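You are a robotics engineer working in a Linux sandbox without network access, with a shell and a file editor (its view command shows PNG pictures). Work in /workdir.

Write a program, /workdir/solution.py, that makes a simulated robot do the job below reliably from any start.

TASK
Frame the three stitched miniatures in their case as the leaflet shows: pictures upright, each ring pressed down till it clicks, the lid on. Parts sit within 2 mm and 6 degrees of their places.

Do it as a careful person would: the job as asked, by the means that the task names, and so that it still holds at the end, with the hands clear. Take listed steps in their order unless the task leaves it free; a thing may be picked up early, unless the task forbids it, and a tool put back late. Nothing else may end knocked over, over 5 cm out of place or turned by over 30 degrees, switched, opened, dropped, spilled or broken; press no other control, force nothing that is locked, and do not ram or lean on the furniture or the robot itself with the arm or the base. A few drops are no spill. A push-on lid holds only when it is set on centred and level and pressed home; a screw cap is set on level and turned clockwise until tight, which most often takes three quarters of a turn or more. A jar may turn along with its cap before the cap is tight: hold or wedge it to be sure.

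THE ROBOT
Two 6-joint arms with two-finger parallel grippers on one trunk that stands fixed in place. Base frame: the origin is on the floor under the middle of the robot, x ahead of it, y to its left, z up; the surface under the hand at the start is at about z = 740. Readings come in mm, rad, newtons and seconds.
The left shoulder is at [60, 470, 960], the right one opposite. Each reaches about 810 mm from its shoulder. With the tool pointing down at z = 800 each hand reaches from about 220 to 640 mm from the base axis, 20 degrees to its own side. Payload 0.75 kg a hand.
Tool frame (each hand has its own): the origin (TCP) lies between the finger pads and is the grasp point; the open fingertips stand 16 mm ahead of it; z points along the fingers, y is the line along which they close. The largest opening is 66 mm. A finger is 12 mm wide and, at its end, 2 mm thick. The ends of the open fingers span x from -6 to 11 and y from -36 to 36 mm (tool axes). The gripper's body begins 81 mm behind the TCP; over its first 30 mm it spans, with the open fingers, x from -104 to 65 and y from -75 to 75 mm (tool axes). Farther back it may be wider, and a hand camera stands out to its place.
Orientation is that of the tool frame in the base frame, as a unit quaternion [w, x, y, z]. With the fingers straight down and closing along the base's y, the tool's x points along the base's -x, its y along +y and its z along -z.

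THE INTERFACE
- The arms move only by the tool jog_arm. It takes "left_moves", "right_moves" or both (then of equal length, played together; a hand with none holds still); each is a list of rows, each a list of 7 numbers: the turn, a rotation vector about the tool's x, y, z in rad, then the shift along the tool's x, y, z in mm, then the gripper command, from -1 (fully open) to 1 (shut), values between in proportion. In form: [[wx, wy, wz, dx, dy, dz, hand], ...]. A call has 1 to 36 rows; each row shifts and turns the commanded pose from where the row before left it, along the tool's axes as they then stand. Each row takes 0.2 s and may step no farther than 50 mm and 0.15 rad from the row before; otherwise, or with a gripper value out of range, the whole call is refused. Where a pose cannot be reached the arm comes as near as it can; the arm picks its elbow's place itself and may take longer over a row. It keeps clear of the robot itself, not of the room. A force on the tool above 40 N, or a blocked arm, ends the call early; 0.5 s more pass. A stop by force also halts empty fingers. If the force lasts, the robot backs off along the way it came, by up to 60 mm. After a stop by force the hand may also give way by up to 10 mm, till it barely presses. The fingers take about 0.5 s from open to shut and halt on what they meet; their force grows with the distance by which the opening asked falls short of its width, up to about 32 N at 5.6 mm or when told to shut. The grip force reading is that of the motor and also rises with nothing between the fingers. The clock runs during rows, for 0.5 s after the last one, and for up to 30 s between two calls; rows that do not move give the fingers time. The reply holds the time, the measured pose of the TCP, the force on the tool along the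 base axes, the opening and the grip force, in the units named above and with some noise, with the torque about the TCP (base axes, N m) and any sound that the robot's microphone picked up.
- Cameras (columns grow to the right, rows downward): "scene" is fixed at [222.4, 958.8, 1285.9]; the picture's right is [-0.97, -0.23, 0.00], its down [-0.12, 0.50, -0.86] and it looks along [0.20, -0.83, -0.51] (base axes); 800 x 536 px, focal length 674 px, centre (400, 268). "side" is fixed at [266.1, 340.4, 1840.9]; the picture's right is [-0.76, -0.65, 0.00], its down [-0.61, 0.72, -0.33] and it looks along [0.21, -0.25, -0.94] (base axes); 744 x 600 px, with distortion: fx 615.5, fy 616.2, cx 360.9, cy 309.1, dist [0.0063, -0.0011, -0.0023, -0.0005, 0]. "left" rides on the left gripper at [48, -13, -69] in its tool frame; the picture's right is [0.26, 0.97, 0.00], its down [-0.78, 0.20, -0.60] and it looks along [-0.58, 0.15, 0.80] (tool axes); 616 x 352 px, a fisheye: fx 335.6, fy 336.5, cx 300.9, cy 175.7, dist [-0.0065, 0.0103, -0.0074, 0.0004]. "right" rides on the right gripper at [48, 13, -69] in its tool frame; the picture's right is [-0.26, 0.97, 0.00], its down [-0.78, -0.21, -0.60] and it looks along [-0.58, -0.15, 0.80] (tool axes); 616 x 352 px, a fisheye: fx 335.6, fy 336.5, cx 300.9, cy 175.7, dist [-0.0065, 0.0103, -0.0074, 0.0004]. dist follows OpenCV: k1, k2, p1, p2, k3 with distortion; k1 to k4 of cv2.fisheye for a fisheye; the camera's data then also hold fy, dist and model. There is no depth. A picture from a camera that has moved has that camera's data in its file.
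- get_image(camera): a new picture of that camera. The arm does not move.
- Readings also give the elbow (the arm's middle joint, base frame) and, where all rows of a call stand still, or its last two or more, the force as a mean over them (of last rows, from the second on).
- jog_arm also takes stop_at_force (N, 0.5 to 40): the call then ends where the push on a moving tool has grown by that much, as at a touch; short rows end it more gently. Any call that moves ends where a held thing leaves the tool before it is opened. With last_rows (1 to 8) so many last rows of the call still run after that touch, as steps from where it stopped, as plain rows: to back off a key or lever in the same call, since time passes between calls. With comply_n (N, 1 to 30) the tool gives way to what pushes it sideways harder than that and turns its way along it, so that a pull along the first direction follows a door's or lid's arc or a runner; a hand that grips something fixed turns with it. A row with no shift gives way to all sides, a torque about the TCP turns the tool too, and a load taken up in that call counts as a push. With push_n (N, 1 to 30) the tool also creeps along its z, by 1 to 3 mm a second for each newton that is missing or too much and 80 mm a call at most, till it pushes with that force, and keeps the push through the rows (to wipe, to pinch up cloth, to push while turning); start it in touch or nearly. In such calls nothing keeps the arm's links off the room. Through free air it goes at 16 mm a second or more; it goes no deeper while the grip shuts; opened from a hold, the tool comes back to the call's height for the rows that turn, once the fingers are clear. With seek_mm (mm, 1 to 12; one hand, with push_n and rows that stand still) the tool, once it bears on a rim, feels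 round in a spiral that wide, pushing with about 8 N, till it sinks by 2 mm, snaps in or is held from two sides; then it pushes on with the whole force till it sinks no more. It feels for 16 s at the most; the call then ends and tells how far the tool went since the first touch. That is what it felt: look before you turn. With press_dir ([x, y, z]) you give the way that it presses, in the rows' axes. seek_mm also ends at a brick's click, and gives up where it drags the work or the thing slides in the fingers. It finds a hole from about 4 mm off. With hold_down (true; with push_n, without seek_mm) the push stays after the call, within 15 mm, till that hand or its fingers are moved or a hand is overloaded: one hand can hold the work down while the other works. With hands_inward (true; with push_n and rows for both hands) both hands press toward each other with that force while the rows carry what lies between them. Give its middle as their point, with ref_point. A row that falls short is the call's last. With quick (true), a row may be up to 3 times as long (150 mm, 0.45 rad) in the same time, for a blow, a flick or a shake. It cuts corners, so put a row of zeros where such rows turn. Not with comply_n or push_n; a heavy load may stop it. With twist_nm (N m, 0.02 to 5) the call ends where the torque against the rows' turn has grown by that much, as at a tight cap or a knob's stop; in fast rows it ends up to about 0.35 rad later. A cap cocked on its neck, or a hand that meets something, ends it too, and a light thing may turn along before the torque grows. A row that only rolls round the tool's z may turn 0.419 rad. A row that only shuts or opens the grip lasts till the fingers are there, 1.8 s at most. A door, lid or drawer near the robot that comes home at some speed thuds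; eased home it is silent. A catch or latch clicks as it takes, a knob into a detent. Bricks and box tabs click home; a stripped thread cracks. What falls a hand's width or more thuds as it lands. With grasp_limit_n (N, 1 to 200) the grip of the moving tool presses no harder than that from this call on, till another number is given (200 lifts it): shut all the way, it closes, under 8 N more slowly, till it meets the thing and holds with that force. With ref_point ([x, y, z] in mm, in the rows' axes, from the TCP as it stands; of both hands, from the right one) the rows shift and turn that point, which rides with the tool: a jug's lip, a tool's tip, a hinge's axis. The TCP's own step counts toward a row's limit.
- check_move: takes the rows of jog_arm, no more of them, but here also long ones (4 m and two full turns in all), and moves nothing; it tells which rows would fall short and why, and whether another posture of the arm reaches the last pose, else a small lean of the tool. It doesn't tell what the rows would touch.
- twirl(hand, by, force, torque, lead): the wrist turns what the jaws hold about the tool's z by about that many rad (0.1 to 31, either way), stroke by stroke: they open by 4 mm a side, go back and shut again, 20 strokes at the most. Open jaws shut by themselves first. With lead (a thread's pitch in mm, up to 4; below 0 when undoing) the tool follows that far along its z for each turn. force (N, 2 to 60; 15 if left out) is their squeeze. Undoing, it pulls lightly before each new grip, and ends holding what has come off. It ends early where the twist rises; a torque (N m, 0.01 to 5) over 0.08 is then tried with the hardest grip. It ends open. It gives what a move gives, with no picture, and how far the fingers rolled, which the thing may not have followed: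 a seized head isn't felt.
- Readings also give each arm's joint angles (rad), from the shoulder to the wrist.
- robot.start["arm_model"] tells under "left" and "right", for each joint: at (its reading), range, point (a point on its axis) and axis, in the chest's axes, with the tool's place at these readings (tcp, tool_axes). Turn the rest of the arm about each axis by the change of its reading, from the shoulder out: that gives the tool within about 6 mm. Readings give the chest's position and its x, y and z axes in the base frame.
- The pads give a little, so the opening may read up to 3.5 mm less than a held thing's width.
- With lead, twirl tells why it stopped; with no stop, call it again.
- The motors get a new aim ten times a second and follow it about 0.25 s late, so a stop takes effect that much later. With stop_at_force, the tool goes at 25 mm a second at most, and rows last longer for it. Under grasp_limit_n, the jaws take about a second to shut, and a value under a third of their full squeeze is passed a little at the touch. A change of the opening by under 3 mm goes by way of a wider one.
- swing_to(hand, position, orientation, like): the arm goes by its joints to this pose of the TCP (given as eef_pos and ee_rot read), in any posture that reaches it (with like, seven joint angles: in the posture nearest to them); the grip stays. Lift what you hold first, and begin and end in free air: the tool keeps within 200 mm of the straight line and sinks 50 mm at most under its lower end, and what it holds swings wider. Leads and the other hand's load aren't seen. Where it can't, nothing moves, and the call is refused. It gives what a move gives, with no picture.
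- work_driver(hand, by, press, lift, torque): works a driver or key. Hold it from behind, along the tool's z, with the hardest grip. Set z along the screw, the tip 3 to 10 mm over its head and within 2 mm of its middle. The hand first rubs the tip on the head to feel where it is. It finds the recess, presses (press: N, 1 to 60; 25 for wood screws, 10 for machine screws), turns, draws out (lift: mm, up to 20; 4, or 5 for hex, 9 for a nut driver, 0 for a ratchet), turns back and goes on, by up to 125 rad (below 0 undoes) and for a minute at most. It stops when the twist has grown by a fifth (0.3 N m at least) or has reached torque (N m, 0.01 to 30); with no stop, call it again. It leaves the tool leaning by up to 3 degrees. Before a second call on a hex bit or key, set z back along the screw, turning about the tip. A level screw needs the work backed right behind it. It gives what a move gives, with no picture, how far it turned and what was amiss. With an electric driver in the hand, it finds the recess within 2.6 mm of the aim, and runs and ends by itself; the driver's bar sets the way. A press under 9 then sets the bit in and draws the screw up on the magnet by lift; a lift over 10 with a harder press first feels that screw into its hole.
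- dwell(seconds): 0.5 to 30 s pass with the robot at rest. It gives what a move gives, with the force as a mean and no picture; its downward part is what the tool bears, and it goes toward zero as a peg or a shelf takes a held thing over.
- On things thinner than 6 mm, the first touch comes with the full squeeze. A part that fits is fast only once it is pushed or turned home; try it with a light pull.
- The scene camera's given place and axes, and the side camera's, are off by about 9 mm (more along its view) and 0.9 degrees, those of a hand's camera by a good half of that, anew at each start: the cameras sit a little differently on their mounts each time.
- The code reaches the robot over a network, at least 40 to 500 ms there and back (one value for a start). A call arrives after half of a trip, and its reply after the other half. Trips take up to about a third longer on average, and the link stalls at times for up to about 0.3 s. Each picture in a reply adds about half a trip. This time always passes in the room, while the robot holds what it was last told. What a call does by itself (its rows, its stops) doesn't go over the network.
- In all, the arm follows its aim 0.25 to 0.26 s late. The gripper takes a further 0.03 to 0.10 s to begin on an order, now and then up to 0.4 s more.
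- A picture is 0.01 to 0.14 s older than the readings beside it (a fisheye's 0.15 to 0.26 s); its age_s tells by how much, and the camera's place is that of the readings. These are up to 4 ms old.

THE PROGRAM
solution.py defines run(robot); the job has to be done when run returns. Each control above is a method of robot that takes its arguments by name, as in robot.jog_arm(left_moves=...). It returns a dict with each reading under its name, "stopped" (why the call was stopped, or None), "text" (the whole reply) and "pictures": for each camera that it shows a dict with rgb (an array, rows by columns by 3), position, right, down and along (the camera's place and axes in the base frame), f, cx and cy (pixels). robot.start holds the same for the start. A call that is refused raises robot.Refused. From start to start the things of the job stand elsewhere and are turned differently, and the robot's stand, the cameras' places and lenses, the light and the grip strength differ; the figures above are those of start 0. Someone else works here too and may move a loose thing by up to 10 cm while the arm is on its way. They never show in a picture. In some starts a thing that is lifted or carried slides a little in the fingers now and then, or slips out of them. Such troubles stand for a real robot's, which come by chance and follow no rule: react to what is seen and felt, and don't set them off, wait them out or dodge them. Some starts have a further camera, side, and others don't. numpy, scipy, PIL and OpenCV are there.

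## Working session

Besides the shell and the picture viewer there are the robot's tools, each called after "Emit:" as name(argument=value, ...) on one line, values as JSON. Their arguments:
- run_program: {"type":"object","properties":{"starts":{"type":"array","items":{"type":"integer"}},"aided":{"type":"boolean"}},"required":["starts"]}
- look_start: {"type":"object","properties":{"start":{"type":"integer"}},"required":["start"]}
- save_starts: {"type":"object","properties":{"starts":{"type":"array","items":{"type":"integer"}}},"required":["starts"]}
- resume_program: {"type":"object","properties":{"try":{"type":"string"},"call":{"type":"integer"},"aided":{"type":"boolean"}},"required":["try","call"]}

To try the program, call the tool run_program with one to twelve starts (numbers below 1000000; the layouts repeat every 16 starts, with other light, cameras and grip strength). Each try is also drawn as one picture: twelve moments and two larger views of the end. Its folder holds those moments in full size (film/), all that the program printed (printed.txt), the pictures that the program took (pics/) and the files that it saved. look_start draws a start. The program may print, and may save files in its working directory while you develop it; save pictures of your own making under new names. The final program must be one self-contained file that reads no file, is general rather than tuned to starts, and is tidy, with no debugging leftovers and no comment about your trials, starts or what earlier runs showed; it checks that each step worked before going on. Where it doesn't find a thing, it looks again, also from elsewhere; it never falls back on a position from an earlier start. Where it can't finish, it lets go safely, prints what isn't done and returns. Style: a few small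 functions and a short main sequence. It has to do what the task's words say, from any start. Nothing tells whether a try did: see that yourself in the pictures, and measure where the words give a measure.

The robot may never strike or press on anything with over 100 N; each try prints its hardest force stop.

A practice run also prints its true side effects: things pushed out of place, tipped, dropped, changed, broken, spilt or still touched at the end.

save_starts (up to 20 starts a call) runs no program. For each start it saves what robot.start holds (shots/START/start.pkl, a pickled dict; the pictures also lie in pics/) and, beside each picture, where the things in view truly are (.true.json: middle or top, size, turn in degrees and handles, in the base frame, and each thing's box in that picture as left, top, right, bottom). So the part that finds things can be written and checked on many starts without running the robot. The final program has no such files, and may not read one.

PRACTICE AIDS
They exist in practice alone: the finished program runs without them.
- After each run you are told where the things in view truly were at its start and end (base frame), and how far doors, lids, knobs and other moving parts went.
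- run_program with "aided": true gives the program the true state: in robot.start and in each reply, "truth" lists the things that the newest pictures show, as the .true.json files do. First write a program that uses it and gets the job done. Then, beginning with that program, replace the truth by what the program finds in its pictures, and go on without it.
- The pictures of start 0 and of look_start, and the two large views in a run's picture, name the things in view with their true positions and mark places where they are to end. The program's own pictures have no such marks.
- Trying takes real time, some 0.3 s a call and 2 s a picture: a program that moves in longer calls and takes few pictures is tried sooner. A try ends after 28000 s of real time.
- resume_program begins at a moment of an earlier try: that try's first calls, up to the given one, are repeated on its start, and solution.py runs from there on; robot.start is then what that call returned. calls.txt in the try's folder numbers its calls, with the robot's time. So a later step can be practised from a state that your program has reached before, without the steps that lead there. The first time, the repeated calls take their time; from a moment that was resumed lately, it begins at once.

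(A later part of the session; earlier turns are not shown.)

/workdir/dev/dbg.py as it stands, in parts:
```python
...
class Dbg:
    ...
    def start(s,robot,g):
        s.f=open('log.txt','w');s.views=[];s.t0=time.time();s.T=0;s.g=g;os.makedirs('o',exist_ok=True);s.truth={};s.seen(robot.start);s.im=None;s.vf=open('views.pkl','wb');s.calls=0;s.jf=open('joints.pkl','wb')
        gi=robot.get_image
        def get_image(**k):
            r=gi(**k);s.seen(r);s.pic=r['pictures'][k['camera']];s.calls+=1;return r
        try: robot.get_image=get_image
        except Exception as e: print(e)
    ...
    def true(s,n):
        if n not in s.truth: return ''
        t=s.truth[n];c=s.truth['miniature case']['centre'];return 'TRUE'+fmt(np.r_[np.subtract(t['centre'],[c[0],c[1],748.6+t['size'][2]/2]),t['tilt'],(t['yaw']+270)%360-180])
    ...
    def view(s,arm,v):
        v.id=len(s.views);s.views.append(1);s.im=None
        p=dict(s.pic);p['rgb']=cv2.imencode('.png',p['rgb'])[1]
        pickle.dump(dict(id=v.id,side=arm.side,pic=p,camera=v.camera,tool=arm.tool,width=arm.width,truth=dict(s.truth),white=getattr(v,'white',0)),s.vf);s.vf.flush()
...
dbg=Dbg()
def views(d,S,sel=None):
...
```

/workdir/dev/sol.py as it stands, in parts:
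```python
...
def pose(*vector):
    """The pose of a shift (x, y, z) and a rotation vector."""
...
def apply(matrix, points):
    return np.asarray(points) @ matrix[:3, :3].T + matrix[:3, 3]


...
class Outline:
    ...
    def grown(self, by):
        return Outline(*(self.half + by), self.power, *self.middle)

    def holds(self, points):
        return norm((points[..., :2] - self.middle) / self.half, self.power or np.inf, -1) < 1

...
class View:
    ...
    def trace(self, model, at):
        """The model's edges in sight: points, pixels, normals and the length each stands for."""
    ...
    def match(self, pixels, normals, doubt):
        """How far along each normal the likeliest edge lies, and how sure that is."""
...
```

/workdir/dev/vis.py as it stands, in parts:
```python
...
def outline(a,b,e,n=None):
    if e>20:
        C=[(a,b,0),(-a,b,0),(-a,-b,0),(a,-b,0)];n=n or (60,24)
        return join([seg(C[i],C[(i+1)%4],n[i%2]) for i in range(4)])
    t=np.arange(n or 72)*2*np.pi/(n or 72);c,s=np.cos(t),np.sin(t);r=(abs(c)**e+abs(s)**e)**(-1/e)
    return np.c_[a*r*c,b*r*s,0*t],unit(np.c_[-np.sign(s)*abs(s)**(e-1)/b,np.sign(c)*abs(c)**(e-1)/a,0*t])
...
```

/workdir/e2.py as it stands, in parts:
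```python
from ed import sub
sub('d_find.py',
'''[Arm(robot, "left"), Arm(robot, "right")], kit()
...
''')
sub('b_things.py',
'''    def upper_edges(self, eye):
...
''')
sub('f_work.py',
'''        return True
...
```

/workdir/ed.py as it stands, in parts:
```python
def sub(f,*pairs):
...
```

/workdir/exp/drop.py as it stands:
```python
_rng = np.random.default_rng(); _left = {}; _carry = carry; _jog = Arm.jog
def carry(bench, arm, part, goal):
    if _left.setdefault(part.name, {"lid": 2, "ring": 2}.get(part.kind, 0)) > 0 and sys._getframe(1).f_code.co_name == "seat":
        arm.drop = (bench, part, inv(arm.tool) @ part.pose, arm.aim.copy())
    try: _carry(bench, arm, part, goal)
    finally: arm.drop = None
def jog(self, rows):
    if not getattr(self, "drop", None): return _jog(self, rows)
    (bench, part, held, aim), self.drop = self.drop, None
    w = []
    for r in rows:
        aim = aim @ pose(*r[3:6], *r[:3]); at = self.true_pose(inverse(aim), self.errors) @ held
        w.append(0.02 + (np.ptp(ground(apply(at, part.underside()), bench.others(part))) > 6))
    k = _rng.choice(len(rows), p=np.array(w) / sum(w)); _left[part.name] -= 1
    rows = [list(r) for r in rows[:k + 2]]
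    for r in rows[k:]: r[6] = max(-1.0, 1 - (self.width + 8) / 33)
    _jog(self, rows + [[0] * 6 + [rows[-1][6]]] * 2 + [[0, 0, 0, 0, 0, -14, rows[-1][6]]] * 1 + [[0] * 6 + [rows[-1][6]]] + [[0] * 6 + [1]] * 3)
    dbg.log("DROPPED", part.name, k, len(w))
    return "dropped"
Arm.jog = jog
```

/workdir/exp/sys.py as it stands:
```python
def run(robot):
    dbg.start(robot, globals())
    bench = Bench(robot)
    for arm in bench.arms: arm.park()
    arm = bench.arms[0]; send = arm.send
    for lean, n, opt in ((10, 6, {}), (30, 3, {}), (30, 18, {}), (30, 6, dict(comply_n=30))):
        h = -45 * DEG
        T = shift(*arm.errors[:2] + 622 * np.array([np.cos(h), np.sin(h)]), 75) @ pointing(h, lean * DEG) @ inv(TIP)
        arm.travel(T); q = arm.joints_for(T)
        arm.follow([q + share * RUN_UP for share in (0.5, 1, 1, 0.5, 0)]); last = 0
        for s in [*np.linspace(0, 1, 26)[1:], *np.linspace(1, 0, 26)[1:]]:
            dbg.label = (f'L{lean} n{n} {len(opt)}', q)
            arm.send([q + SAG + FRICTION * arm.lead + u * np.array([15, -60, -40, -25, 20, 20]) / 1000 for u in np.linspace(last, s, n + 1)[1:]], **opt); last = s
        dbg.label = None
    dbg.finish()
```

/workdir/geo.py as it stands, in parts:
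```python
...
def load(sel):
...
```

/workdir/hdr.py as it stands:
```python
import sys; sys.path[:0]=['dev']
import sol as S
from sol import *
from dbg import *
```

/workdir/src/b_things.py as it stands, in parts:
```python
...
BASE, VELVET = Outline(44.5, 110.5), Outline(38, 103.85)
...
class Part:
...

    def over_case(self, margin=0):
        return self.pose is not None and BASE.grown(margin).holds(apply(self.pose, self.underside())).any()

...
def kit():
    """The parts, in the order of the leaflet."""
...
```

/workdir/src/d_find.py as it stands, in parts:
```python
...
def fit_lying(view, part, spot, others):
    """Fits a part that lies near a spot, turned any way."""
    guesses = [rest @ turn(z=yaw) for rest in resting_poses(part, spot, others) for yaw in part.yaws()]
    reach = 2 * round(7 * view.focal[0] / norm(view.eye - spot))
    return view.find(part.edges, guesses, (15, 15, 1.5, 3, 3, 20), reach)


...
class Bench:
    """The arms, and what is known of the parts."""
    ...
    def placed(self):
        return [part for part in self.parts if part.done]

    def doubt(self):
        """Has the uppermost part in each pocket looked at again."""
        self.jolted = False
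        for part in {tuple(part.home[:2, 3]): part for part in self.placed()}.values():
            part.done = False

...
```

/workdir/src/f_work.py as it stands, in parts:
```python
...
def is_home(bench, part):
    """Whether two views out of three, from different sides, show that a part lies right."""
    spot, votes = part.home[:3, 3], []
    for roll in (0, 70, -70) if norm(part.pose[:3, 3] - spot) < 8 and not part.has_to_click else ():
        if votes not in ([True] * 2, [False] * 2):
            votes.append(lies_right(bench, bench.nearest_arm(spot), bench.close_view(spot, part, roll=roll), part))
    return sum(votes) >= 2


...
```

```bash
cd /workdir; cat > e3.py <<'E'
from ed import sub
sub('d_find.py',
'''        for part in {tuple(part.home[:2, 3]): part for part in self.placed()}.values():
''','''        for part in (ring for ring in self.parts if ring.kind == "ring"):
            while part.base and not part.near_home():
                part = part.base
''')
sub('b_things.py',
'''    def over_case(self, margin=0):''','''    def near_home(self):
        return self.pose is not None and norm((self.pose - self.home)[:3, 3]) < 8

    def over_case(self, margin=0):''')
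sub('f_work.py','if norm(part.pose[:3, 3] - spot) < 8 and','if part.near_home() and')
E
python3 e3.py; python3 build.py exp/drop.py; cat > t7.py <<'E'
from hdr import *
class R: start=pickle.load(open(f'shots/0/start.pkl','rb'))
b=Bench(R)
for n in range(10):
    for p in b.parts[:n]: p.pose=p.home;p.done=True
    b.doubt();print(n,[p.name for p in b.parts[:n] if not p.done],[int(p.over_case()) for p in b.parts])
E
python3 t7.py
```

```text
undefined set() unused {'_'}
0 [] [0, 0, 0, 0, 0, 0, 0, 0, 0, 0]
1 ['oval back'] [1, 0, 0, 0, 0, 0, 0, 0, 0, 0]
2 ['oval back', 'round back'] [1, 1, 0, 0, 0, 0, 0, 0, 0, 0]
3 ['oval back', 'round back', 'square back'] [1, 1, 1, 0, 0, 0, 0, 0, 0, 0]
4 ['round back', 'square back', 'posy'] [1, 1, 1, 1, 0, 0, 0, 0, 0, 0]
5 ['square back', 'posy', 'moon'] [1, 1, 1, 1, 1, 0, 0, 0, 0, 0]
6 ['posy', 'moon', 'sampler'] [1, 1, 1, 1, 1, 1, 0, 0, 0, 0]
7 ['moon', 'sampler', 'oval ring'] [1, 1, 1, 1, 1, 1, 1, 0, 0, 0]
8 ['sampler', 'oval ring', 'round ring'] [1, 1, 1, 1, 1, 1, 1, 1, 0, 0]
9 ['oval ring', 'round ring', 'square ring'] [1, 1, 1, 1, 1, 1, 1, 1, 1, 0]
```

Emit:
run_program(starts=[81,82,86,91,92,93,95,96], aided=true)

```text
start 81: the program ran to its end; ended at 2897 s after 1569 calls; force stops 0; side effects: none; picture: runs/028_start81/film.png
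truly, at the start (base frame, mm): oval frame back middle [414.0, 342.0, 749.0], turned -97.0 degrees; posy miniature middle [387.0, 112.0, 755.0], turned 36.0 degrees; square frame back middle [636.0, 146.0, 753.0], turned -89.0 degrees; sampler miniature middle [559.0, 156.0, 755.0], turned -161.0 degrees; round frame back middle [628.0, 239.0, 753.0], turned -23.0 degrees; moon miniature middle [486.0, 174.0, 755.0], turned -3.0 degrees; case lid middle [575.0, -345.0, 773.0], turned 81.0 degrees; oval frame ring middle [452.0, -516.0, 744.0], turned 150.0 degrees; square frame ring middle [388.0, 18.0, 753.0], turned -60.0 degrees; round frame ring middle [431.0, -352.0, 753.0], turned -161.0 degrees; miniature case middle [500.0, -70.0, 758.0], turned -90.0 degrees; teal project board middle [540.0, -70.0, 747.0], turned -90.0 degrees
truly, at the end (base frame, mm): oval frame back middle [502.0, 1.0, 768.0], turned 90.0 degrees; posy miniature middle [502.0, 1.0, 775.0], turned -90.0 degrees; square frame back middle [503.0, -136.0, 768.0], turned 0.0 degrees; sampler miniature middle [503.0, -136.0, 775.0], turned 1.0 degrees; round frame back middle [503.0, -68.0, 768.0], turned 68.0 degrees; moon miniature middle [504.0, -68.0, 775.0], turned -90.0 degrees; case lid middle [503.0, -67.0, 785.0], turned -90.0 degrees; oval frame ring middle [502.0, 1.0, 776.0], turned 91.0 degrees; square frame ring middle [504.0, -136.0, 776.0], turned 1.0 degrees; round frame ring middle [504.0, -68.0, 777.0], turned -66.0 degrees
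The three miniatures are framed and the lid is on.

start 82: the program ran to its end; ended at 3471 s after 1854 calls; force stops 0; side effects: none; picture: runs/028_start82/film.png
truly, at the start (base frame, mm): oval frame back middle [591.0, 75.0, 753.0], turned 127.0 degrees; posy miniature middle [584.0, -167.0, 755.0], turned 16.0 degrees; square frame back middle [382.0, -10.0, 753.0], turned -3.0 degrees; sampler miniature middle [405.0, -144.0, 755.0], turned 109.0 degrees; round frame back middle [526.0, 293.0, 749.0], turned 43.0 degrees; moon miniature middle [415.0, 155.0, 755.0], turned 68.0 degrees; case lid middle [574.0, -409.0, 773.0], turned 88.0 degrees; oval frame ring middle [430.0, -523.0, 750.0], turned -53.0 degrees; square frame ring middle [369.0, -278.0, 751.0], turned 21.0 degrees; round frame ring middle [475.0, -442.0, 753.0], turned 9.0 degrees; miniature case middle [500.0, -120.0, 758.0], turned -90.0 degrees; teal project board middle [540.0, -120.0, 747.0], turned -90.0 degrees
truly, at the end (base frame, mm): oval frame back middle [500.0, -52.0, 768.0], turned 90.0 degrees; posy miniature middle [500.0, -52.0, 775.0], turned -89.0 degrees; square frame back middle [501.0, -187.0, 768.0], turned -1.0 degrees; sampler miniature middle [501.0, -186.0, 775.0], turned 90.0 degrees; round frame back middle [500.0, -120.0, 768.0], turned -45.0 degrees; moon miniature middle [501.0, -120.0, 775.0], turned -91.0 degrees; case lid middle [501.0, -120.0, 785.0], turned 90.0 degrees; oval frame ring middle [500.0, -52.0, 776.0], turned -91.0 degrees; square frame ring middle [501.0, -187.0, 776.0], turned 0.0 degrees; round frame ring middle [500.0, -120.0, 776.0], turned -138.0 degrees
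The three miniatures are framed and the lid is on.

start 86: the program ran to its end; ended at 2385 s after 1189 calls; force stops 1, the hardest at 40 N; side effects: none; picture: runs/028_start86/film.png
truly, at the start (base frame, mm): oval frame back middle [645.0, 112.0, 753.0], turned 52.0 degrees; posy miniature middle [607.0, 188.0, 755.0], turned -94.0 degrees; square frame back middle [374.0, 149.0, 753.0], turned 177.0 degrees; sampler miniature middle [372.0, 9.0, 755.0], turned -115.0 degrees; round frame back middle [367.0, 338.0, 751.0], turned 27.0 degrees; moon miniature middle [650.0, 266.0, 755.0], turned 7.0 degrees; case lid middle [629.0, -327.0, 773.0], turned 179.0 degrees; oval frame ring middle [394.0, -413.0, 751.0], turned 124.0 degrees; square frame ring middle [393.0, -175.0, 753.0], turned 35.0 degrees; round frame ring middle [431.0, -251.0, 753.0], turned 2.0 degrees; miniature case middle [500.0, -20.0, 758.0], turned -90.0 degrees; teal project board middle [540.0, -20.0, 747.0], turned -90.0 degrees
truly, at the end (base frame, mm): oval frame back middle [501.0, 49.0, 768.0], turned 90.0 degrees; posy miniature middle [500.0, 49.0, 775.0], turned -90.0 degrees; square frame back middle [501.0, -88.0, 768.0], turned 90.0 degrees; sampler miniature middle [502.0, -87.0, 775.0], turned 90.0 degrees; round frame back middle [501.0, -19.0, 768.0], turned 115.0 degrees; moon miniature middle [501.0, -19.0, 775.0], turned -90.0 degrees; case lid middle [502.0, -19.0, 785.0], turned 90.0 degrees; oval frame ring middle [501.0, 49.0, 776.0], turned -91.0 degrees; square frame ring middle [501.0, -88.0, 776.0], turned 179.0 degrees; round frame ring middle [501.0, -19.0, 776.0], turned 157.0 degrees
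The three miniatures are framed and the lid is on.

start 91: the program ran to its end; ended at 1623 s after 800 calls; force stops 0; side effects: none; picture: runs/028_start91/film.png
truly, at the start (base frame, mm): oval frame back middle [672.0, 297.0, 744.0], turned -168.0 degrees; posy miniature middle [701.0, -134.0, 755.0], turned 157.0 degrees; square frame back middle [545.0, 231.0, 751.0], turned 141.0 degrees; sampler miniature middle [463.0, -127.0, 755.0], turned -128.0 degrees; round frame back middle [431.0, 102.0, 753.0], turned 61.0 degrees; moon miniature middle [671.0, 173.0, 755.0], turned -18.0 degrees; case lid middle [561.0, -388.0, 773.0], turned -20.0 degrees; oval frame ring middle [598.0, -518.0, 753.0], turned 94.0 degrees; square frame ring middle [411.0, -48.0, 750.0], turned 170.0 degrees; round frame ring middle [401.0, -618.0, 744.0], turned -151.0 degrees; miniature case middle [550.0, -170.0, 758.0], turned -90.0 degrees; teal project board middle [590.0, -170.0, 747.0], turned -90.0 degrees
truly, at the end (base frame, mm): oval frame back middle [550.0, -102.0, 768.0], turned 91.0 degrees; posy miniature middle [462.0, -210.0, 755.0], turned 45.0 degrees; square frame back middle [551.0, -238.0, 768.0], turned 90.0 degrees; sampler miniature middle [463.0, -127.0, 755.0], turned -128.0 degrees; round frame back middle [551.0, -170.0, 768.0], turned 30.0 degrees; moon miniature middle [671.0, 173.0, 755.0], turned -18.0 degrees; case lid middle [561.0, -388.0, 773.0], turned -20.0 degrees; oval frame ring middle [598.0, -518.0, 753.0], turned 94.0 degrees; square frame ring middle [411.0, -48.0, 750.0], turned 170.0 degrees; round frame ring middle [401.0, -618.0, 744.0], turned -151.0 degrees; miniature case middle [550.0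, -170.0, 758.0], turned -90.0 degrees
Stopped (posy: it does not lie right). Not in place: posy, moon, sampler, oval ring, round ring, square ring, lid

start 92: the program ran to its end; ended at 2986 s after 1461 calls; force stops 0; side effects: none; picture: runs/028_start92/film.png
truly, at the start (base frame, mm): oval frame back middle [459.0, 374.0, 752.0], turned -142.0 degrees; posy miniature middle [462.0, 196.0, 755.0], turned -78.0 degrees; square frame back middle [536.0, 142.0, 753.0], turned -150.0 degrees; sampler miniature middle [371.0, 329.0, 754.0], turned -4.0 degrees; round frame back middle [620.0, 88.0, 753.0], turned -119.0 degrees; moon miniature middle [657.0, 417.0, 746.0], turned 89.0 degrees; case lid middle [597.0, -263.0, 773.0], turned -115.0 degrees; oval frame ring middle [425.0, -349.0, 753.0], turned -177.0 degrees; square frame ring middle [382.0, -83.0, 753.0], turned -47.0 degrees; round frame ring middle [632.0, -57.0, 753.0], turned 102.0 degrees; miniature case middle [500.0, -20.0, 758.0], turned -90.0 degrees; teal project board middle [540.0, -20.0, 747.0], turned -90.0 degrees
truly, at the end (base frame, mm): oval frame back middle [502.0, 49.0, 768.0], turned 91.0 degrees; posy miniature middle [502.0, 49.0, 775.0], turned -90.0 degrees; square frame back middle [501.0, -87.0, 768.0], turned 90.0 degrees; sampler miniature middle [502.0, -87.0, 775.0], turned -90.0 degrees; round frame back middle [501.0, -19.0, 768.0], turned -157.0 degrees; moon miniature middle [501.0, -19.0, 775.0], turned -89.0 degrees; case lid middle [502.0, -18.0, 785.0], turned 90.0 degrees; oval frame ring middle [502.0, 49.0, 776.0], turned -91.0 degrees; square frame ring middle [501.0, -87.0, 776.0], turned -90.0 degrees; round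 frame ring middle [501.0, -20.0, 776.0], turned 98.0 degrees
The three miniatures are framed and the lid is on.

start 93: the program ran to its end; ended at 2257 s after 1238 calls; force stops 0; side effects: none; picture: runs/028_start93/film.png
truly, at the start (base frame, mm): oval frame back middle [371.0, 263.0, 752.0], turned 99.0 degrees; posy miniature middle [627.0, 50.0, 755.0], turned 6.0 degrees; square frame back middle [563.0, 262.0, 753.0], turned 159.0 degrees; sampler miniature middle [567.0, 341.0, 755.0], turned 133.0 degrees; round frame back middle [642.0, 244.0, 753.0], turned -177.0 degrees; moon miniature middle [384.0, 366.0, 755.0], turned -121.0 degrees; case lid middle [591.0, -320.0, 773.0], turned -96.0 degrees; oval frame ring middle [486.0, -387.0, 753.0], turned 88.0 degrees; square frame ring middle [362.0, -324.0, 750.0], turned -158.0 degrees; round frame ring middle [623.0, -109.0, 753.0], turned -136.0 degrees; miniature case middle [500.0, -20.0, 758.0], turned -90.0 degrees; teal project board middle [540.0, -20.0, 747.0], turned -90.0 degrees
truly, at the end (base frame, mm): oval frame back middle [501.0, 48.0, 768.0], turned -92.0 degrees; posy miniature middle [501.0, 49.0, 775.0], turned -90.0 degrees; square frame back middle [502.0, -88.0, 768.0], turned 0.0 degrees; sampler miniature middle [502.0, -89.0, 775.0], turned 0.0 degrees; round frame back middle [500.0, -20.0, 768.0], turned 113.0 degrees; moon miniature middle [500.0, -20.0, 775.0], turned -89.0 degrees; case lid middle [501.0, -19.0, 785.0], turned 90.0 degrees; oval frame ring middle [501.0, 48.0, 776.0], turned -92.0 degrees; square frame ring middle [502.0, -88.0, 776.0], turned 90.0 degrees; round frame ring middle [500.0, -20.0, 776.0], turned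 -37.0 degrees
The three miniatures are framed and the lid is on.

start 95: the program ran to its end; ended at 2900 s after 1431 calls; force stops 0; side effects: none; picture: runs/028_start95/film.png
truly, at the start (base frame, mm): oval frame back middle [649.0, 151.0, 753.0], turned -64.0 degrees; posy miniature middle [411.0, 383.0, 746.0], turned 32.0 degrees; square frame back middle [594.0, 302.0, 753.0], turned 168.0 degrees; sampler miniature middle [503.0, 101.0, 755.0], turned 179.0 degrees; round frame back middle [426.0, 92.0, 753.0], turned -80.0 degrees; moon miniature middle [582.0, 63.0, 755.0], turned 1.0 degrees; case lid middle [583.0, -396.0, 773.0], turned -85.0 degrees; oval frame ring middle [432.0, -251.0, 753.0], turned -116.0 degrees; square frame ring middle [360.0, -134.0, 750.0], turned 127.0 degrees; round frame ring middle [669.0, -115.0, 753.0], turned -148.0 degrees; miniature case middle [500.0, -70.0, 758.0], turned -90.0 degrees; teal project board middle [540.0, -70.0, 747.0], turned -90.0 degrees
truly, at the end (base frame, mm): oval frame back middle [501.0, 0.0, 768.0], turned -90.0 degrees; posy miniature middle [500.0, 0.0, 775.0], turned -90.0 degrees; square frame back middle [502.0, -136.0, 768.0], turned 0.0 degrees; sampler miniature middle [502.0, -136.0, 775.0], turned 90.0 degrees; round frame back middle [501.0, -68.0, 768.0], turned -45.0 degrees; moon miniature middle [501.0, -68.0, 775.0], turned -90.0 degrees; case lid middle [502.0, -68.0, 785.0], turned 90.0 degrees; oval frame ring middle [501.0, 0.0, 776.0], turned -90.0 degrees; square frame ring middle [502.0, -136.0, 776.0], turned 180.0 degrees; round frame ring middle [501.0, -68.0, 776.0], turned 17.0 degrees
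The three miniatures are framed and the lid is on.

start 96: the program ran to its end; ended at 2083 s after 1209 calls; force stops 0; side effects: none; picture: runs/028_start96/film.png
truly, at the start (base frame, mm): oval frame back middle [384.0, 430.0, 753.0], turned -49.0 degrees; posy miniature middle [518.0, 520.0, 746.0], turned -6.0 degrees; square frame back middle [586.0, 344.0, 753.0], turned 0.0 degrees; sampler miniature middle [465.0, 406.0, 755.0], turned 14.0 degrees; round frame back middle [640.0, 207.0, 753.0], turned 107.0 degrees; moon miniature middle [665.0, 320.0, 755.0], turned -108.0 degrees; case lid middle [574.0, -290.0, 773.0], turned -174.0 degrees; oval frame ring middle [391.0, -325.0, 750.0], turned 30.0 degrees; square frame ring middle [392.0, 59.0, 753.0], turned 15.0 degrees; round frame ring middle [666.0, -182.0, 753.0], turned -4.0 degrees; miniature case middle [500.0, 80.0, 758.0], turned -90.0 degrees; teal project board middle [540.0, 80.0, 747.0], turned -90.0 degrees
truly, at the end (base frame, mm): oval frame back middle [504.0, 146.0, 768.0], turned 91.0 degrees; posy miniature middle [504.0, 146.0, 775.0], turned -89.0 degrees; square frame back middle [504.0, 8.0, 768.0], turned 0.0 degrees; sampler miniature middle [504.0, 9.0, 775.0], turned -180.0 degrees; round frame back middle [504.0, 77.0, 768.0], turned 75.0 degrees; moon miniature middle [504.0, 77.0, 775.0], turned -91.0 degrees; case lid middle [575.0, -291.0, 773.0], turned -174.0 degrees; oval frame ring middle [414.0, 161.0, 753.0], turned 0.0 degrees; square frame ring middle [392.0, 58.0, 753.0], turned 15.0 degrees; round frame ring middle [667.0, -183.0, 753.0], turned -4.0 degrees
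Stopped (oval ring: the posy does not lie ready for it). Not in place: oval ring, round ring, square ring, lid
```

```bash
cd /workdir; grep -E "PLAN|SETBACK|DROPPED|NOTE|RELEASED|CASE" runs/028_start91/log.txt | cut -c1-170 | tail -32; echo; grep -E "PLAN|SETBACK|DROPPED|NOTE|RELEASED|CASE" runs/028_start96/log.txt | cut -c1-170 | head -60
```

```text
1606 1332 c630 v226 CASE 0.69 [0.4 -0.0 1.2 0.2 0.1 0.0]
1617 1343 c636 v229 RELEASED oval back 0.85 [1.3 0.7 1.5 2.5 -1.3 4.2] hi 2.73 TRUE[0.0 68.0 15.4 0.0 -179.0]
1620 1347 c638 v230 RELEASED oval back 0.86 [0.8 -0.0 0.6 -0.6 -1.3 0.0] hi 1.25 TRUE[0.0 68.0 15.4 0.0 -179.0]
1625 1353 c640 v231 RELEASED oval back 0.86 [0.2 0.7 0.2 -0.2 0.7 0.5] hi 0.57 TRUE[0.0 68.0 15.4 0.0 -179.0]
1631 1359 c644 v233 RELEASED round back 0.84 [-0.0 -0.4 0.0 -0.3 0.2 0.1] hi 0.19 TRUE[0.0 0.0 15.4 0.0 120.0]
1636 1363 c646 v234 RELEASED round back 0.80 [-0.5 2.7 -2.0 -0.1 -0.5 0.0] hi -1.73 TRUE[0.0 0.0 15.4 0.0 120.0]
1641 1369 c648 v235 RELEASED round back 0.86 [-0.1 0.1 0.1 -0.1 -0.4 0.1] hi 0.27 TRUE[0.0 0.0 15.4 0.0 120.0]
1648 1375 c652 v237 RELEASED square back 0.84 [-0.1 -0.5 0.5 -0.3 0.6 0.0] hi 0.81 TRUE[1.0 -68.0 15.4 0.0 -180.0]
1654 1380 c654 v238 RELEASED square back 0.76 [0.7 -0.9 -0.6 -0.5 0.3 -0.2] hi -0.27 TRUE[1.0 -68.0 15.4 0.0 -180.0]
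1660 1384 c656 v239 PLAN posy right 2.53 lean 25.00 [0.0 68.0 20.0 -0.0 0.0 0.0]
1688 1403 c667 v244 SETBACK it is not where it should be
1716 1422 c676 v246 CASE 0.69 [0.1 0.0 0.9 0.2 0.0 0.0]
1732 1432 c682 v249 RELEASED oval back 0.84 [1.2 0.6 1.3 1.9 -1.2 3.5] hi 2.36 TRUE[0.0 68.0 15.4 0.0 -179.0]
1738 1436 c684 v250 RELEASED oval back 0.86 [0.8 -0.1 0.7 -0.5 -1.3 -0.1] hi 1.37 TRUE[0.0 68.0 15.4 0.0 -179.0]
1744 1442 c686 v251 RELEASED oval back 0.85 [0.3 0.8 0.3 -0.2 0.1 1.4] hi 0.40 TRUE[0.0 68.0 15.4 0.0 -179.0]
1755 1448 c690 v253 RELEASED round back 0.84 [-0.0 -0.4 0.1 -0.3 0.2 0.2] hi 0.25 TRUE[0.0 0.0 15.4 0.0 120.0]
1761 1452 c692 v254 RELEASED round back 0.83 [-0.5 2.7 -1.9 0.0 -0.5 0.1] hi -1.66 TRUE[0.0 0.0 15.4 0.0 120.0]
1768 1458 c694 v255 RELEASED round back 0.86 [-0.1 0.1 -0.0 -0.1 -0.5 0.1] hi 0.21 TRUE[0.0 0.0 15.4 0.0 120.0]
1777 1465 c698 v257 RELEASED square back 0.83 [-0.2 -0.5 0.7 -0.3 0.6 -0.0] hi 1.02 TRUE[1.0 -68.0 15.4 0.0 -180.0]
1782 1469 c700 v258 RELEASED square back 0.77 [0.7 -0.9 -0.5 -0.4 0.2 -0.2] hi -0.30 TRUE[1.0 -68.0 15.4 0.0 -180.0]
1788 1473 c702 v259 PLAN posy right 2.59 lean 20.00 [0.0 68.0 20.0 -0.0 0.0 0.0]
1854 1517 c728 v267 SETBACK it is not where it should be
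1880 1534 c737 v269 CASE 0.69 [0.4 0.1 0.9 0.2 0.1 0.0]
1894 1544 c743 v272 RELEASED oval back 0.85 [1.2 1.0 1.6 2.3 -1.5 4.3] hi 2.87 TRUE[0.0 68.0 15.4 0.0 -179.0]
1900 1548 c745 v273 RELEASED oval back 0.85 [0.7 0.2 0.6 -0.5 -1.3 0.8] hi 1.25 TRUE[0.0 68.0 15.4 0.0 -179.0]
1907 1555 c747 v274 RELEASED oval back 0.85 [0.1 1.0 0.2 -0.2 1.0 0.3] hi 0.68 TRUE[0.0 68.0 15.4 0.0 -179.0]
1916 1561 c751 v276 RELEASED round back 0.85 [-0.0 -0.4 0.1 -0.5 0.3 0.1] hi 0.35 TRUE[1.0 0.0 15.4 0.0 120.0]
1922 1565 c753 v277 RELEASED round back 0.82 [-0.7 2.8 -1.6 -0.1 -0.3 -0.1] hi -1.47 TRUE[1.0 0.0 15.4 0.0 120.0]
1929 1571 c755 v278 RELEASED round back 0.86 [-0.1 0.1 -0.0 0.0 -0.5 0.1] hi 0.21 TRUE[1.0 0.0 15.4 0.0 120.0]
1937 1578 c759 v280 RELEASED square back 0.83 [-0.2 -0.5 0.5 -0.3 0.6 -0.1] hi 0.82 TRUE[1.0 -68.0 15.4 0.0 -180.0]
1942 1582 c761 v281 RELEASED square back 0.76 [0.6 -0.8 -0.5 -0.4 0.3 -0.2] hi -0.24 TRUE[1.0 -68.0 15.4 0.0 -180.0]
1950 1586 c763 v282 PLAN posy right 2.64 lean 0.00 [-87.0 -40.0 0.0 -0.0 0.0 135.0]

 279  195 c93 v35 PLAN oval back left 0.01 lean 0.00 [0.0 68.0 15.0 -0.0 0.0 180.0]
 376  261 c131 v47 RELEASED oval back 0.85 [-0.6 -0.2 -0.4 0.1 0.7 -0.7] hi -0.04 TRUE[0.0 69.0 15.4 0.0 179.0]
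 384  267 c133 v48 PLAN round back left 1.04 lean 20.00 [0.0 0.0 15.0 -0.0 0.0 -30.0]
 446  303 c159 v57 RELEASED round back 0.82 [0.1 -0.6 -0.1 0.3 -0.1 0.2] hi 0.05 TRUE[0.0 0.0 15.4 0.0 166.0]
 452  307 c161 v58 PLAN square back left 2.13 lean 30.00 [0.0 -68.0 15.0 -0.0 0.0 0.0]
 530  351 c189 v67 RELEASED square back 0.85 [-0.5 -0.9 -0.8 -0.2 0.0 0.1] hi -0.66 TRUE[-1.0 -68.0 15.4 0.0 90.0]
 539  357 c191 v68 PLAN posy left 0.01 lean 0.00 [0.0 68.0 20.0 -0.0 0.0 0.0]
 633  429 c235 v80 RELEASED posy 0.83 [0.2 0.5 -0.2 0.1 0.4 -0.7] hi -0.06 TRUE[0.0 68.0 19.9 0.0 -1.0]
 638  436 c237 v81 PLAN moon left 0.73 lean 20.00 [0.0 0.0 20.0 -0.0 0.0 0.0]
 728  500 c277 v93 RELEASED moon 0.86 [0.5 -0.5 -0.2 -0.2 -0.3 -0.3] hi -0.06 TRUE[0.0 0.0 19.9 0.0 -1.0]
 733  505 c279 v94 PLAN sampler left 2.13 lean 30.00 [0.0 -68.0 20.0 -0.0 0.0 180.0]
 802  553 c307 v104 RELEASED sampler 0.83 [-0.2 0.3 -0.0 0.1 0.1 0.6] hi 0.05 TRUE[0.0 -68.0 19.9 0.0 -90.0]
 809  561 c310 v105 PLAN oval ring right 1.80 lean 0.00 [-165.0 -80.0 -9.0 -0.0 0.0 0.0]
 852  599 c331 v111 PLAN oval ring left 0.19 lean 0.00 [0.0 68.0 22.9 -0.0 0.0 0.0]
 882  627 c343 v115 DROPPED oval ring 17 33
 882  627 c343 v115 SETBACK dropped
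 890  636 c349 v116 CASE 0.64 [0.7 0.5 1.1 0.1 0.5 0.2]
 903  645 c355 v119 RELEASED posy 0.83 [0.1 -0.3 -0.7 -0.9 -1.8 -1.2] hi 0.15 TRUE[0.0 68.0 19.9 0.0 -1.0]
 908  648 c357 v120 RELEASED posy 0.83 [-0.1 -0.5 -0.6 -1.4 0.2 -0.5] hi -0.16 TRUE[0.0 68.0 19.9 0.0 -1.0]
 916  654 c361 v122 RELEASED moon 0.86 [0.1 0.0 -0.8 -0.5 0.1 -0.7] hi -0.62 TRUE[0.0 0.0 19.9 0.0 -1.0]
 920  658 c363 v123 RELEASED moon 0.87 [0.5 0.0 -0.3 0.0 -1.1 -0.1] hi 0.07 TRUE[0.0 0.0 19.9 0.0 -1.0]
 927  664 c367 v125 RELEASED sampler 0.81 [0.5 0.1 0.7 0.0 0.1 0.5] hi 0.70 TRUE[0.0 -68.0 19.9 0.0 -90.0]
 932  668 c369 v126 RELEASED sampler 0.80 [-0.0 0.3 -0.2 1.1 -0.8 0.2] hi 0.33 TRUE[0.0 -68.0 19.9 0.0 -90.0]
 939  672 c371 v127 PLAN oval ring left 0.03 lean 0.00 [0.0 68.0 22.9 -0.0 0.0 180.0]
 971  701 c384 v131 DROPPED oval ring 26 36
 971  701 c384 v131 SETBACK dropped
 979  710 c390 v132 CASE 0.65 [0.2 0.4 1.5 0.1 0.5 0.2]
1052  762 c404 v139 RELEASED posy 0.84 [-0.1 -0.3 -0.4 -0.6 -1.1 -0.8] hi 0.15 TRUE[0.0 68.0 19.9 0.0 -1.0]
1057  766 c406 v140 RELEASED posy 0.84 [-0.1 -0.3 -0.2 -1.0 0.0 -0.6] hi 0.19 TRUE[0.0 68.0 19.9 0.0 -1.0]
1064  772 c410 v142 RELEASED moon 0.87 [0.1 -0.0 -1.0 -0.9 0.2 -0.7] hi -0.61 TRUE[0.0 0.0 19.9 0.0 -1.0]
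1069  776 c412 v143 RELEASED moon 0.87 [0.5 -0.0 -0.1 0.1 -1.2 0.1] hi 0.33 TRUE[0.0 0.0 19.9 0.0 -1.0]
1077  781 c416 v145 RELEASED sampler 0.82 [0.4 0.2 0.5 0.1 -0.0 0.2] hi 0.54 TRUE[0.0 -68.0 19.9 0.0 -90.0]
1081  785 c418 v146 RELEASED sampler 0.80 [-0.1 0.2 -0.2 0.9 -0.3 0.6] hi 0.15 TRUE[0.0 -68.0 19.9 0.0 -90.0]
1085  789 c420 v147 PLAN oval ring left 0.04 lean 0.00 [0.0 68.0 22.9 -0.0 0.0 0.0]
1244  873 c471 v159 RELEASED oval ring 0.78 [0.0 1.2 -1.6 -1.9 -0.2 -1.6] hi -0.78 TRUE[0.0 69.0 23.4 180.0 -180.0]
1250  879 c473 v160 PLAN oval ring left 0.01 lean 0.00 [0.0 68.0 22.9 -0.0 0.0 0.0]
1373  958 c521 v171 RELEASED oval ring 0.83 [0.9 1.1 0.3 2.2 -1.5 3.0] hi 1.49 TRUE[1.0 69.0 23.4 180.0 -180.0]
1378  964 c523 v172 PLAN oval ring left 0.68 lean 20.00 [0.0 68.0 22.9 -0.0 0.0 0.0]
1469 1024 c563 v182 RELEASED oval ring 0.90 [-0.4 -1.3 -0.4 -0.6 -0.8 2.7] hi 0.09 TRUE[0.0 67.0 23.4 180.0 -179.0]
1472 1028 c565 v183 PLAN oval ring left 0.70 lean 20.00 [0.0 68.0 22.9 -0.0 0.0 0.0]
1594 1120 c621 v194 RELEASED oval ring 0.86 [-0.2 0.7 0.1 1.1 -0.1 -1.7] hi 0.58 TRUE[-1.0 69.0 23.4 180.0 -180.0]
1597 1123 c623 v195 PLAN oval ring left 0.71 lean 0.00 [0.0 68.0 22.9 -0.0 0.0 180.0]
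1775 1218 c679 v207 RELEASED oval ring 0.79 [-0.1 -1.2 -0.5 1.5 0.3 -1.6] hi 0.15 TRUE[0.0 69.0 23.4 180.0 0.0]
1784 1224 c681 v208 PLAN oval ring left 0.71 lean 0.00 [0.0 68.0 22.9 -0.0 0.0 180.0]
1941 1299 c727 v218 RELEASED oval ring 0.79 [-0.7 -0.5 -1.1 1.8 0.7 -2.2] hi -0.30 TRUE[1.0 69.0 23.4 180.0 0.0]
1948 1305 c729 v219 PLAN oval ring left 0.72 lean 0.00 [0.0 68.0 22.9 -0.0 0.0 180.0]
2136 1394 c783 v231 RELEASED oval ring 0.88 [-0.9 1.7 1.8 2.1 4.0 -4.3] hi 4.03 TRUE[1.0 67.0 23.4 180.0 2.0]
2143 1399 c785 v232 PLAN oval ring left 0.72 lean 0.00 [0.0 68.0 22.9 -0.0 0.0 0.0]
2326 1482 c834 v242 RELEASED oval ring 0.88 [-0.6 -0.7 -0.1 0.3 0.6 1.4] hi 0.26 TRUE[-1.0 67.0 23.4 180.0 -179.0]
2332 1487 c836 v243 PLAN oval ring left 1.38 lean 20.00 [0.0 68.0 22.9 -0.0 0.0 0.0]
2477 1567 c886 v253 RELEASED oval ring 0.89 [-0.1 -1.2 -0.1 -0.5 0.1 -0.3] hi 0.09 TRUE[0.0 67.0 23.4 180.0 -180.0]
2482 1571 c888 v254 PLAN oval ring left 1.39 lean 20.00 [0.0 68.0 22.9 -0.0 0.0 0.0]
2662 1667 c948 v267 RELEASED oval ring 0.87 [0.3 0.8 -0.0 0.8 -0.2 -1.1] hi 0.34 TRUE[0.0 69.0 23.4 180.0 -179.0]
2666 1670 c950 v268 PLAN oval ring left 1.41 lean 0.00 [0.0 68.0 22.9 -0.0 0.0 180.0]
2824 1748 c997 v280 RELEASED oval ring 0.79 [-0.8 -0.1 -1.4 2.9 -0.2 -2.4] hi -0.15 TRUE[2.0 68.0 23.4 180.0 1.0]
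2831 1754 c999 v281 PLAN oval ring left 1.41 lean 0.00 [0.0 68.0 22.9 -0.0 0.0 180.0]
2951 1841 c1051 v292 RELEASED oval ring 0.85 [-1.3 -0.5 -1.2 1.9 0.8 0.2] hi -0.32 TRUE[1.0 68.0 23.4 180.0 2.0]
2956 1847 c1053 v293 PLAN oval ring left 1.42 lean 0.00 [0.0 68.0 22.9 -0.0 0.0 180.0]
3056 1918 c1097 v303 RELEASED oval ring 0.87 [0.7 0.8 -0.0 -0.3 -0.4 1.0] hi 0.19 TRUE[-1.0 67.0 23.4 180.0 0.0]
3061 1923 c1099 v304 PLAN oval ring left 1.42 lean 0.00 [0.0 68.0 22.9 -0.0 0.0 0.0]
```

```bash
cd /workdir; n=$(grep -n "PLAN posy" runs/028_start91/log.txt | head -1 | cut -d: -f1); sed -n "$((n-3)),\$p" runs/028_start91/log.txt | grep -v -E " gap |RELEASED|FLAT|anchored|refind.*15.4|CASE" | cut -c1-250 | head -50
```

```text
 827  614 c277 v91 refind 0.82 [150.8 36.3 0.3 0.2 0.2 -111.8] TRUE[151.0 36.0 -0.1 0.0 -113.0]
 827  614 c277 v91 identify [153.0 36.6 4.7] posy 0.80 [152.5 37.0 -1.2 0.6 0.3 -111.4] TRUE[151.0 36.0 -0.1 0.0 -113.0] 
 830  614 c277 v91 PLAN posy right 9.62 lean 52.00 [-87.0 -40.0 0.0 -0.0 0.0 180.0]
 836  622 c279 v92 pre 0.61 [152.6 37.8 -0.4 0.7 0.2 -111.1] TRUE[151.0 36.0 -0.1 0.0 -113.0]
 838  625 c280 v92   settle 1 [-1.1 -2.1 -3.2] [-0.6 -0.1 -7.0 1.4 3.7 -0.8]
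 840  625 c281 v93 over 0.60 [152.3 37.8 -0.2 0.4 0.0 -111.4] [2.1 0.3 11.5]
 843  630 c283 v93   settle 2 [-0.5 0.7 0.7] [-1.3 3.0 -9.0 -8.4 4.7 10.5]
 845  630 c284 v94 at 0.53 [152.6 37.6 -0.4 0.4 -0.5 -109.8] [-0.2 -0.5 0.8]
 847  632 c285 v94 width 38.90 39.91 32.60
 851  634 c287 v95 held 0.54 [-0.5 0.9 -1.0 -0.9 -1.2 -2.6] 38.90
 858  642 c288 v95 NOTE stopped in row 30 (right hand): the held thing left the tool; the commanded pose is now the measured one
 858  642 c288 v95 SETBACK stopped in row 30 (right hand): the held thing left the tool; the commanded pose is now the measured one
 872  656 c296 v97 refind 0.21 [-70.0 -39.6 61.3 -4.5 2.5 -176.8] TRUE[-51.0 -77.0 9.9 139.0 88.0]
 873  656 c296 v97 identify [-76.4 -36.3 59.1]
 878  661 c298 v98 refind 0.13 [-69.7 -38.3 59.1 -6.5 -2.8 -178.1] TRUE[-51.0 -77.0 9.9 139.0 88.0]
 879  661 c298 v98 identify [-76.4 -36.3 59.1]
 886  668 c300 v99 refind 0.14 [-71.7 -33.5 59.5 3.0 3.2 -178.2] TRUE[-51.0 -77.0 9.9 139.0 88.0]
 887  668 c300 v99 identify [-76.4 -36.3 59.1]
 894  668 c300 v99 FALLEN posy 0.61 [-72.3 -35.2 30.5 -0.0 64.8 177.5] TRUE[-51.0 -77.0 9.9 139.0 88.0]
 901  668 c300 v99 FALLEN posy 0.57 [-71.8 -23.0 42.4 -0.6 71.3 -176.5] TRUE[-51.0 -77.0 9.9 139.0 88.0]
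 908  668 c300 v99 FALLEN posy 0.41 [-46.3 -67.5 4.4 25.5 20.9 -9.3] TRUE[-51.0 -77.0 9.9 139.0 88.0]
 926  694 c302 v100 identify [-42.5 -75.5 6.0] posy 0.54 [-48.5 -77.0 10.7 -0.1 -27.2 -89.4] TRUE[-51.0 -77.0 9.9 139.0 88.0] 
 932  699 c304 v101 identify [-42.5 -75.5 6.0] posy 0.56 [-48.0 -76.9 12.6 -0.2 -37.4 88.3] TRUE[-51.0 -77.0 9.9 139.0 88.0] 
 933  699 c304 v101 PLAN posy right 2.79 lean 10.00 [-87.0 -40.0 0.0 -0.0 0.0 0.0]
 942  711 c306 v102 pre 0.55 [-47.7 -77.5 12.1 -3.1 -43.9 89.0] TRUE[-51.0 -77.0 9.9 139.0 88.0]
 955  728 c314 v102   settle 8 [-0.1 0.1 0.2] [0.1 0.8 2.5 -3.2 1.6 4.1]
 957  728 c315 v103 over 0.53 [-47.1 -77.0 12.6 -1.1 -43.3 88.8] [0.2 -9.3 11.3]
 958  731 c316 v103   settle 1 [0.1 0.6 0.7] [-1.1 1.7 0.9 8.2 1.9 -10.8]
 960  731 c317 v104 at 0.51 [-46.8 -77.0 11.8 -1.5 -42.1 88.2] [1.1 -0.5 0.9]
 963  734 c318 v104 width 46.00 48.00 33.10
 967  735 c320 v105 held 0.49 [0.3 -0.8 -0.1 -0.2 -1.7 -1.0] 46.00
 986  753 c329 v107 refind 0.43 [-89.5 -39.3 0.1 -0.2 0.8 -1.9] TRUE[-90.0 -40.0 -0.1 180.0 1.0]
 987  753 c329 v107 identify [-87.0 -40.0 6.0] posy 0.56 [-90.5 -39.9 1.7 -1.6 1.5 0.3] TRUE[-90.0 -40.0 -0.1 180.0 1.0] 
1038  801 c353 v119 refind 0.44 [-91.0 -40.1 2.5 -0.5 1.3 1.1] TRUE[-90.0 -40.0 -0.1 180.0 1.0]
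1039  801 c353 v119 identify [-90.4 -39.7 7.7] posy 0.56 [-90.5 -39.9 1.7 -0.4 1.5 0.4] TRUE[-90.0 -40.0 -0.1 180.0 1.0] 
1039  801 c353 v119 PLAN posy right 1.19 lean 20.00 [0.0 68.0 20.0 -0.0 0.0 0.0]
1045  806 c355 v120 pre 0.57 [-90.1 -39.4 1.3 -0.5 1.7 1.3] TRUE[-90.0 -40.0 -0.1 180.0 1.0]
1047  809 c356 v120   settle 1 [-0.6 0.9 -0.5] [-1.0 1.3 0.7 2.1 3.9 -4.0]
1049  809 c357 v121 over 0.55 [-90.5 -39.4 1.5 -1.1 2.0 1.7] [-1.0 0.6 14.2]
1051  812 c358 v121   settle 1 [0.4 -0.0 -0.6] [-0.9 -1.2 4.6 0.5 -0.6 -1.6]
1053  812 c359 v122 at 0.51 [-90.0 -39.3 1.2 -1.4 1.3 2.0] [-0.3 0.2 -0.5]
1055  814 c360 v122 width 36.10 38.00 33.00
1059  816 c362 v123 held 0.50 [0.2 0.2 1.4 1.0 -0.5 -0.2] 36.10
1065  819 c364 v124   M seat 0.46 [-2.5 -3.5 9.7 1.0 1.1 -1.2] p3.5 F [-8.8 -9.3 1.0] case 0.67 [0.5 1.6 -0.1 -0.1 -0.2 -0.1] 0.82 57.00 [-0.3 67.6 15.0 0.0 0.0 -178.5] TRUE[-2.0 65.0 28.9 179.0 0.0]
1081  836 c372 v124   settle 8 [0.2 0.5 0.1] [-0.6 -2.1 -1.4 -0.9 1.6 1.4]
1083  836 c373 v125   M line_up 0.46 [1.2 1.6 7.6 0.6 -0.7 -0.1] p3.5 F [1.1 0.9 3.6] case 0.69 [0.6 1.5 -0.2 -0.1 -0.2 -0.1] 0.76 68.00 [-0.2 67.4 15.0 -0.0 0.0 -178.6] TRUE[2.0 70.0 25.9 177.0 1.0]
1088  840 c376 v126 SETBACK it is not where it should be
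1112  860 c387 v129 refind 0.44 [-84.9 -38.7 1.5 -0.8 0.4 -1.7] TRUE[-84.0 -39.0 -0.1 180.0 -1.0]
1113  860 c387 v129 identify [-87.0 -40.0 6.0] posy 0.56 [-84.8 -38.8 1.5 -1.3 1.1 -1.4] TRUE[-84.0 -39.0 -0.1 180.0 -1.0] 
1166  901 c409 v140 refind 0.44 [-85.4 -39.1 2.8 -0.0 0.5 -0.7] TRUE[-84.0 -39.0 -0.1 180.0 -1.0]
```

```bash
cd /workdir; cat > t8.py <<'E'
from hdr import *
from multiprocessing import Pool
import glob,collections
P={p.name:p for p in kit()}
def face(part,view,at):
    points,pixels,normals,_=view.trace(part.edges,at)
    inside=part.outline.grown(-3).holds(apply(inv(at),points))
    return view.match(pixels,normals,1)[1]@inside/max(inside.sum(),1)
def job(d):
    out=[]
    for v in views(d,S,'refind'):
        t=[x for x in v.x['tags'] if x[0]=='refind'][0];dbg.truth=v.x['truth'];tp=np.array(dbg.true(t[1])[5:-1].split(),float)
        if norm(tp[:2]-t[2][:2,3])>12 or BASE.holds(tp): continue
        p=P[t[1]];f=fit_lying(v,p,np.r_[tp[:2],6],[])
        out.append((t[1],tp[3]>90,round(face(p,v,f.pose),2),round(f.score,2),d[5:],v.id))
    return out
R=collections.defaultdict(list)
for o in Pool(2).map(job,sorted(glob.glob('runs/02[5-8]*'))):
    for x in o: R[x[:2]].append(x[2:])
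for k in sorted(R):
    r=sorted(R[k]);print(k,len(r),r[:3],'med',r[len(r)//2][0],'max',r[-1][:2],'minscore',min(x[1] for x in r))
E
python3 t8.py | sed 's/np.float64//g;s/np.False_/up/;s/np.True_/DOWN/'
```

```text
('lid', up) 63 [((0.4), (0.45), '028_start86', 345), ((0.44), (0.51), '028_start81', 465), ((0.46), (0.46), '027_start92', 541)] med 0.58 max ((0.79), (0.59)) minscore 0.44
('moon', up) 18 [((0.88), (0.8), '027_start91', 175), ((0.91), (0.84), '027_start86', 154), ((0.91), (0.85), '028_start86', 94)] med 0.92 max ((0.94), (0.91)) minscore 0.69
('oval back', up) 23 [((0.34), (0.33), '027_start92', 58), ((0.47), (0.55), '027_start81', 39), ((0.63), (0.64), '027_start91', 55)] med 0.74 max ((0.85), (0.82)) minscore 0.33
('oval ring', up) 38 [((0.74), (0.74), '027_start92', 228), ((0.76), (0.51), '028_start81', 248), ((0.76), (0.82), '027_start93', 317)] med 0.85 max ((0.93), (0.89)) minscore 0.51
('oval ring', DOWN) 1 [((0.8), (0.78), '028_start96', 147)] med 0.8 max ((0.8), (0.78)) minscore 0.78
('posy', up) 18 [((0.73), (0.8), '028_start91', 91), ((0.75), (0.8), '028_start93', 85), ((0.76), (0.81), '027_start91', 126)] med 0.81 max ((0.86), (0.89)) minscore 0.72
('posy', DOWN) 27 [((0.0), (0.55), '028_start91', 227), ((0.0), (0.56), '027_start82', 154), ((0.0), (0.56), '027_start82', 186)] med 0.0 max ((0.0), (0.57)) minscore 0.55
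('round back', up) 22 [((0.7), (0.68), '028_start91', 63), ((0.7), (0.77), '028_start96', 48), ((0.72), (0.74), '027_start91', 65)] med 0.81 max ((0.87), (0.9)) minscore 0.68
('round ring', up) 34 [((0.64), (0.7), '027_start81', 538), ((0.75), (0.76), '028_start81', 260), ((0.77), (0.76), '028_start92', 314)] med 0.83 max ((0.91), (0.89)) minscore 0.7
('sampler', up) 20 [((0.75), (0.71), '028_start81', 136), ((0.77), (0.71), '027_start81', 210), ((0.77), (0.75), '028_start93', 137)] med 0.81 max ((0.83), (0.86)) minscore 0.7
('square back', up) 23 [((0.65), (0.68), '027_start91', 116), ((0.66), (0.69), '028_start81', 87), ((0.69), (0.69), '028_start91', 74)] med 0.78 max ((0.87), (0.87)) minscore 0.68
('square ring', up) 38 [((0.61), (0.72), '027_start92', 374), ((0.65), (0.72), '028_start95', 275), ((0.65), (0.74), '028_start86', 276)] med 0.79 max ((0.9), (0.88)) minscore 0.72
```

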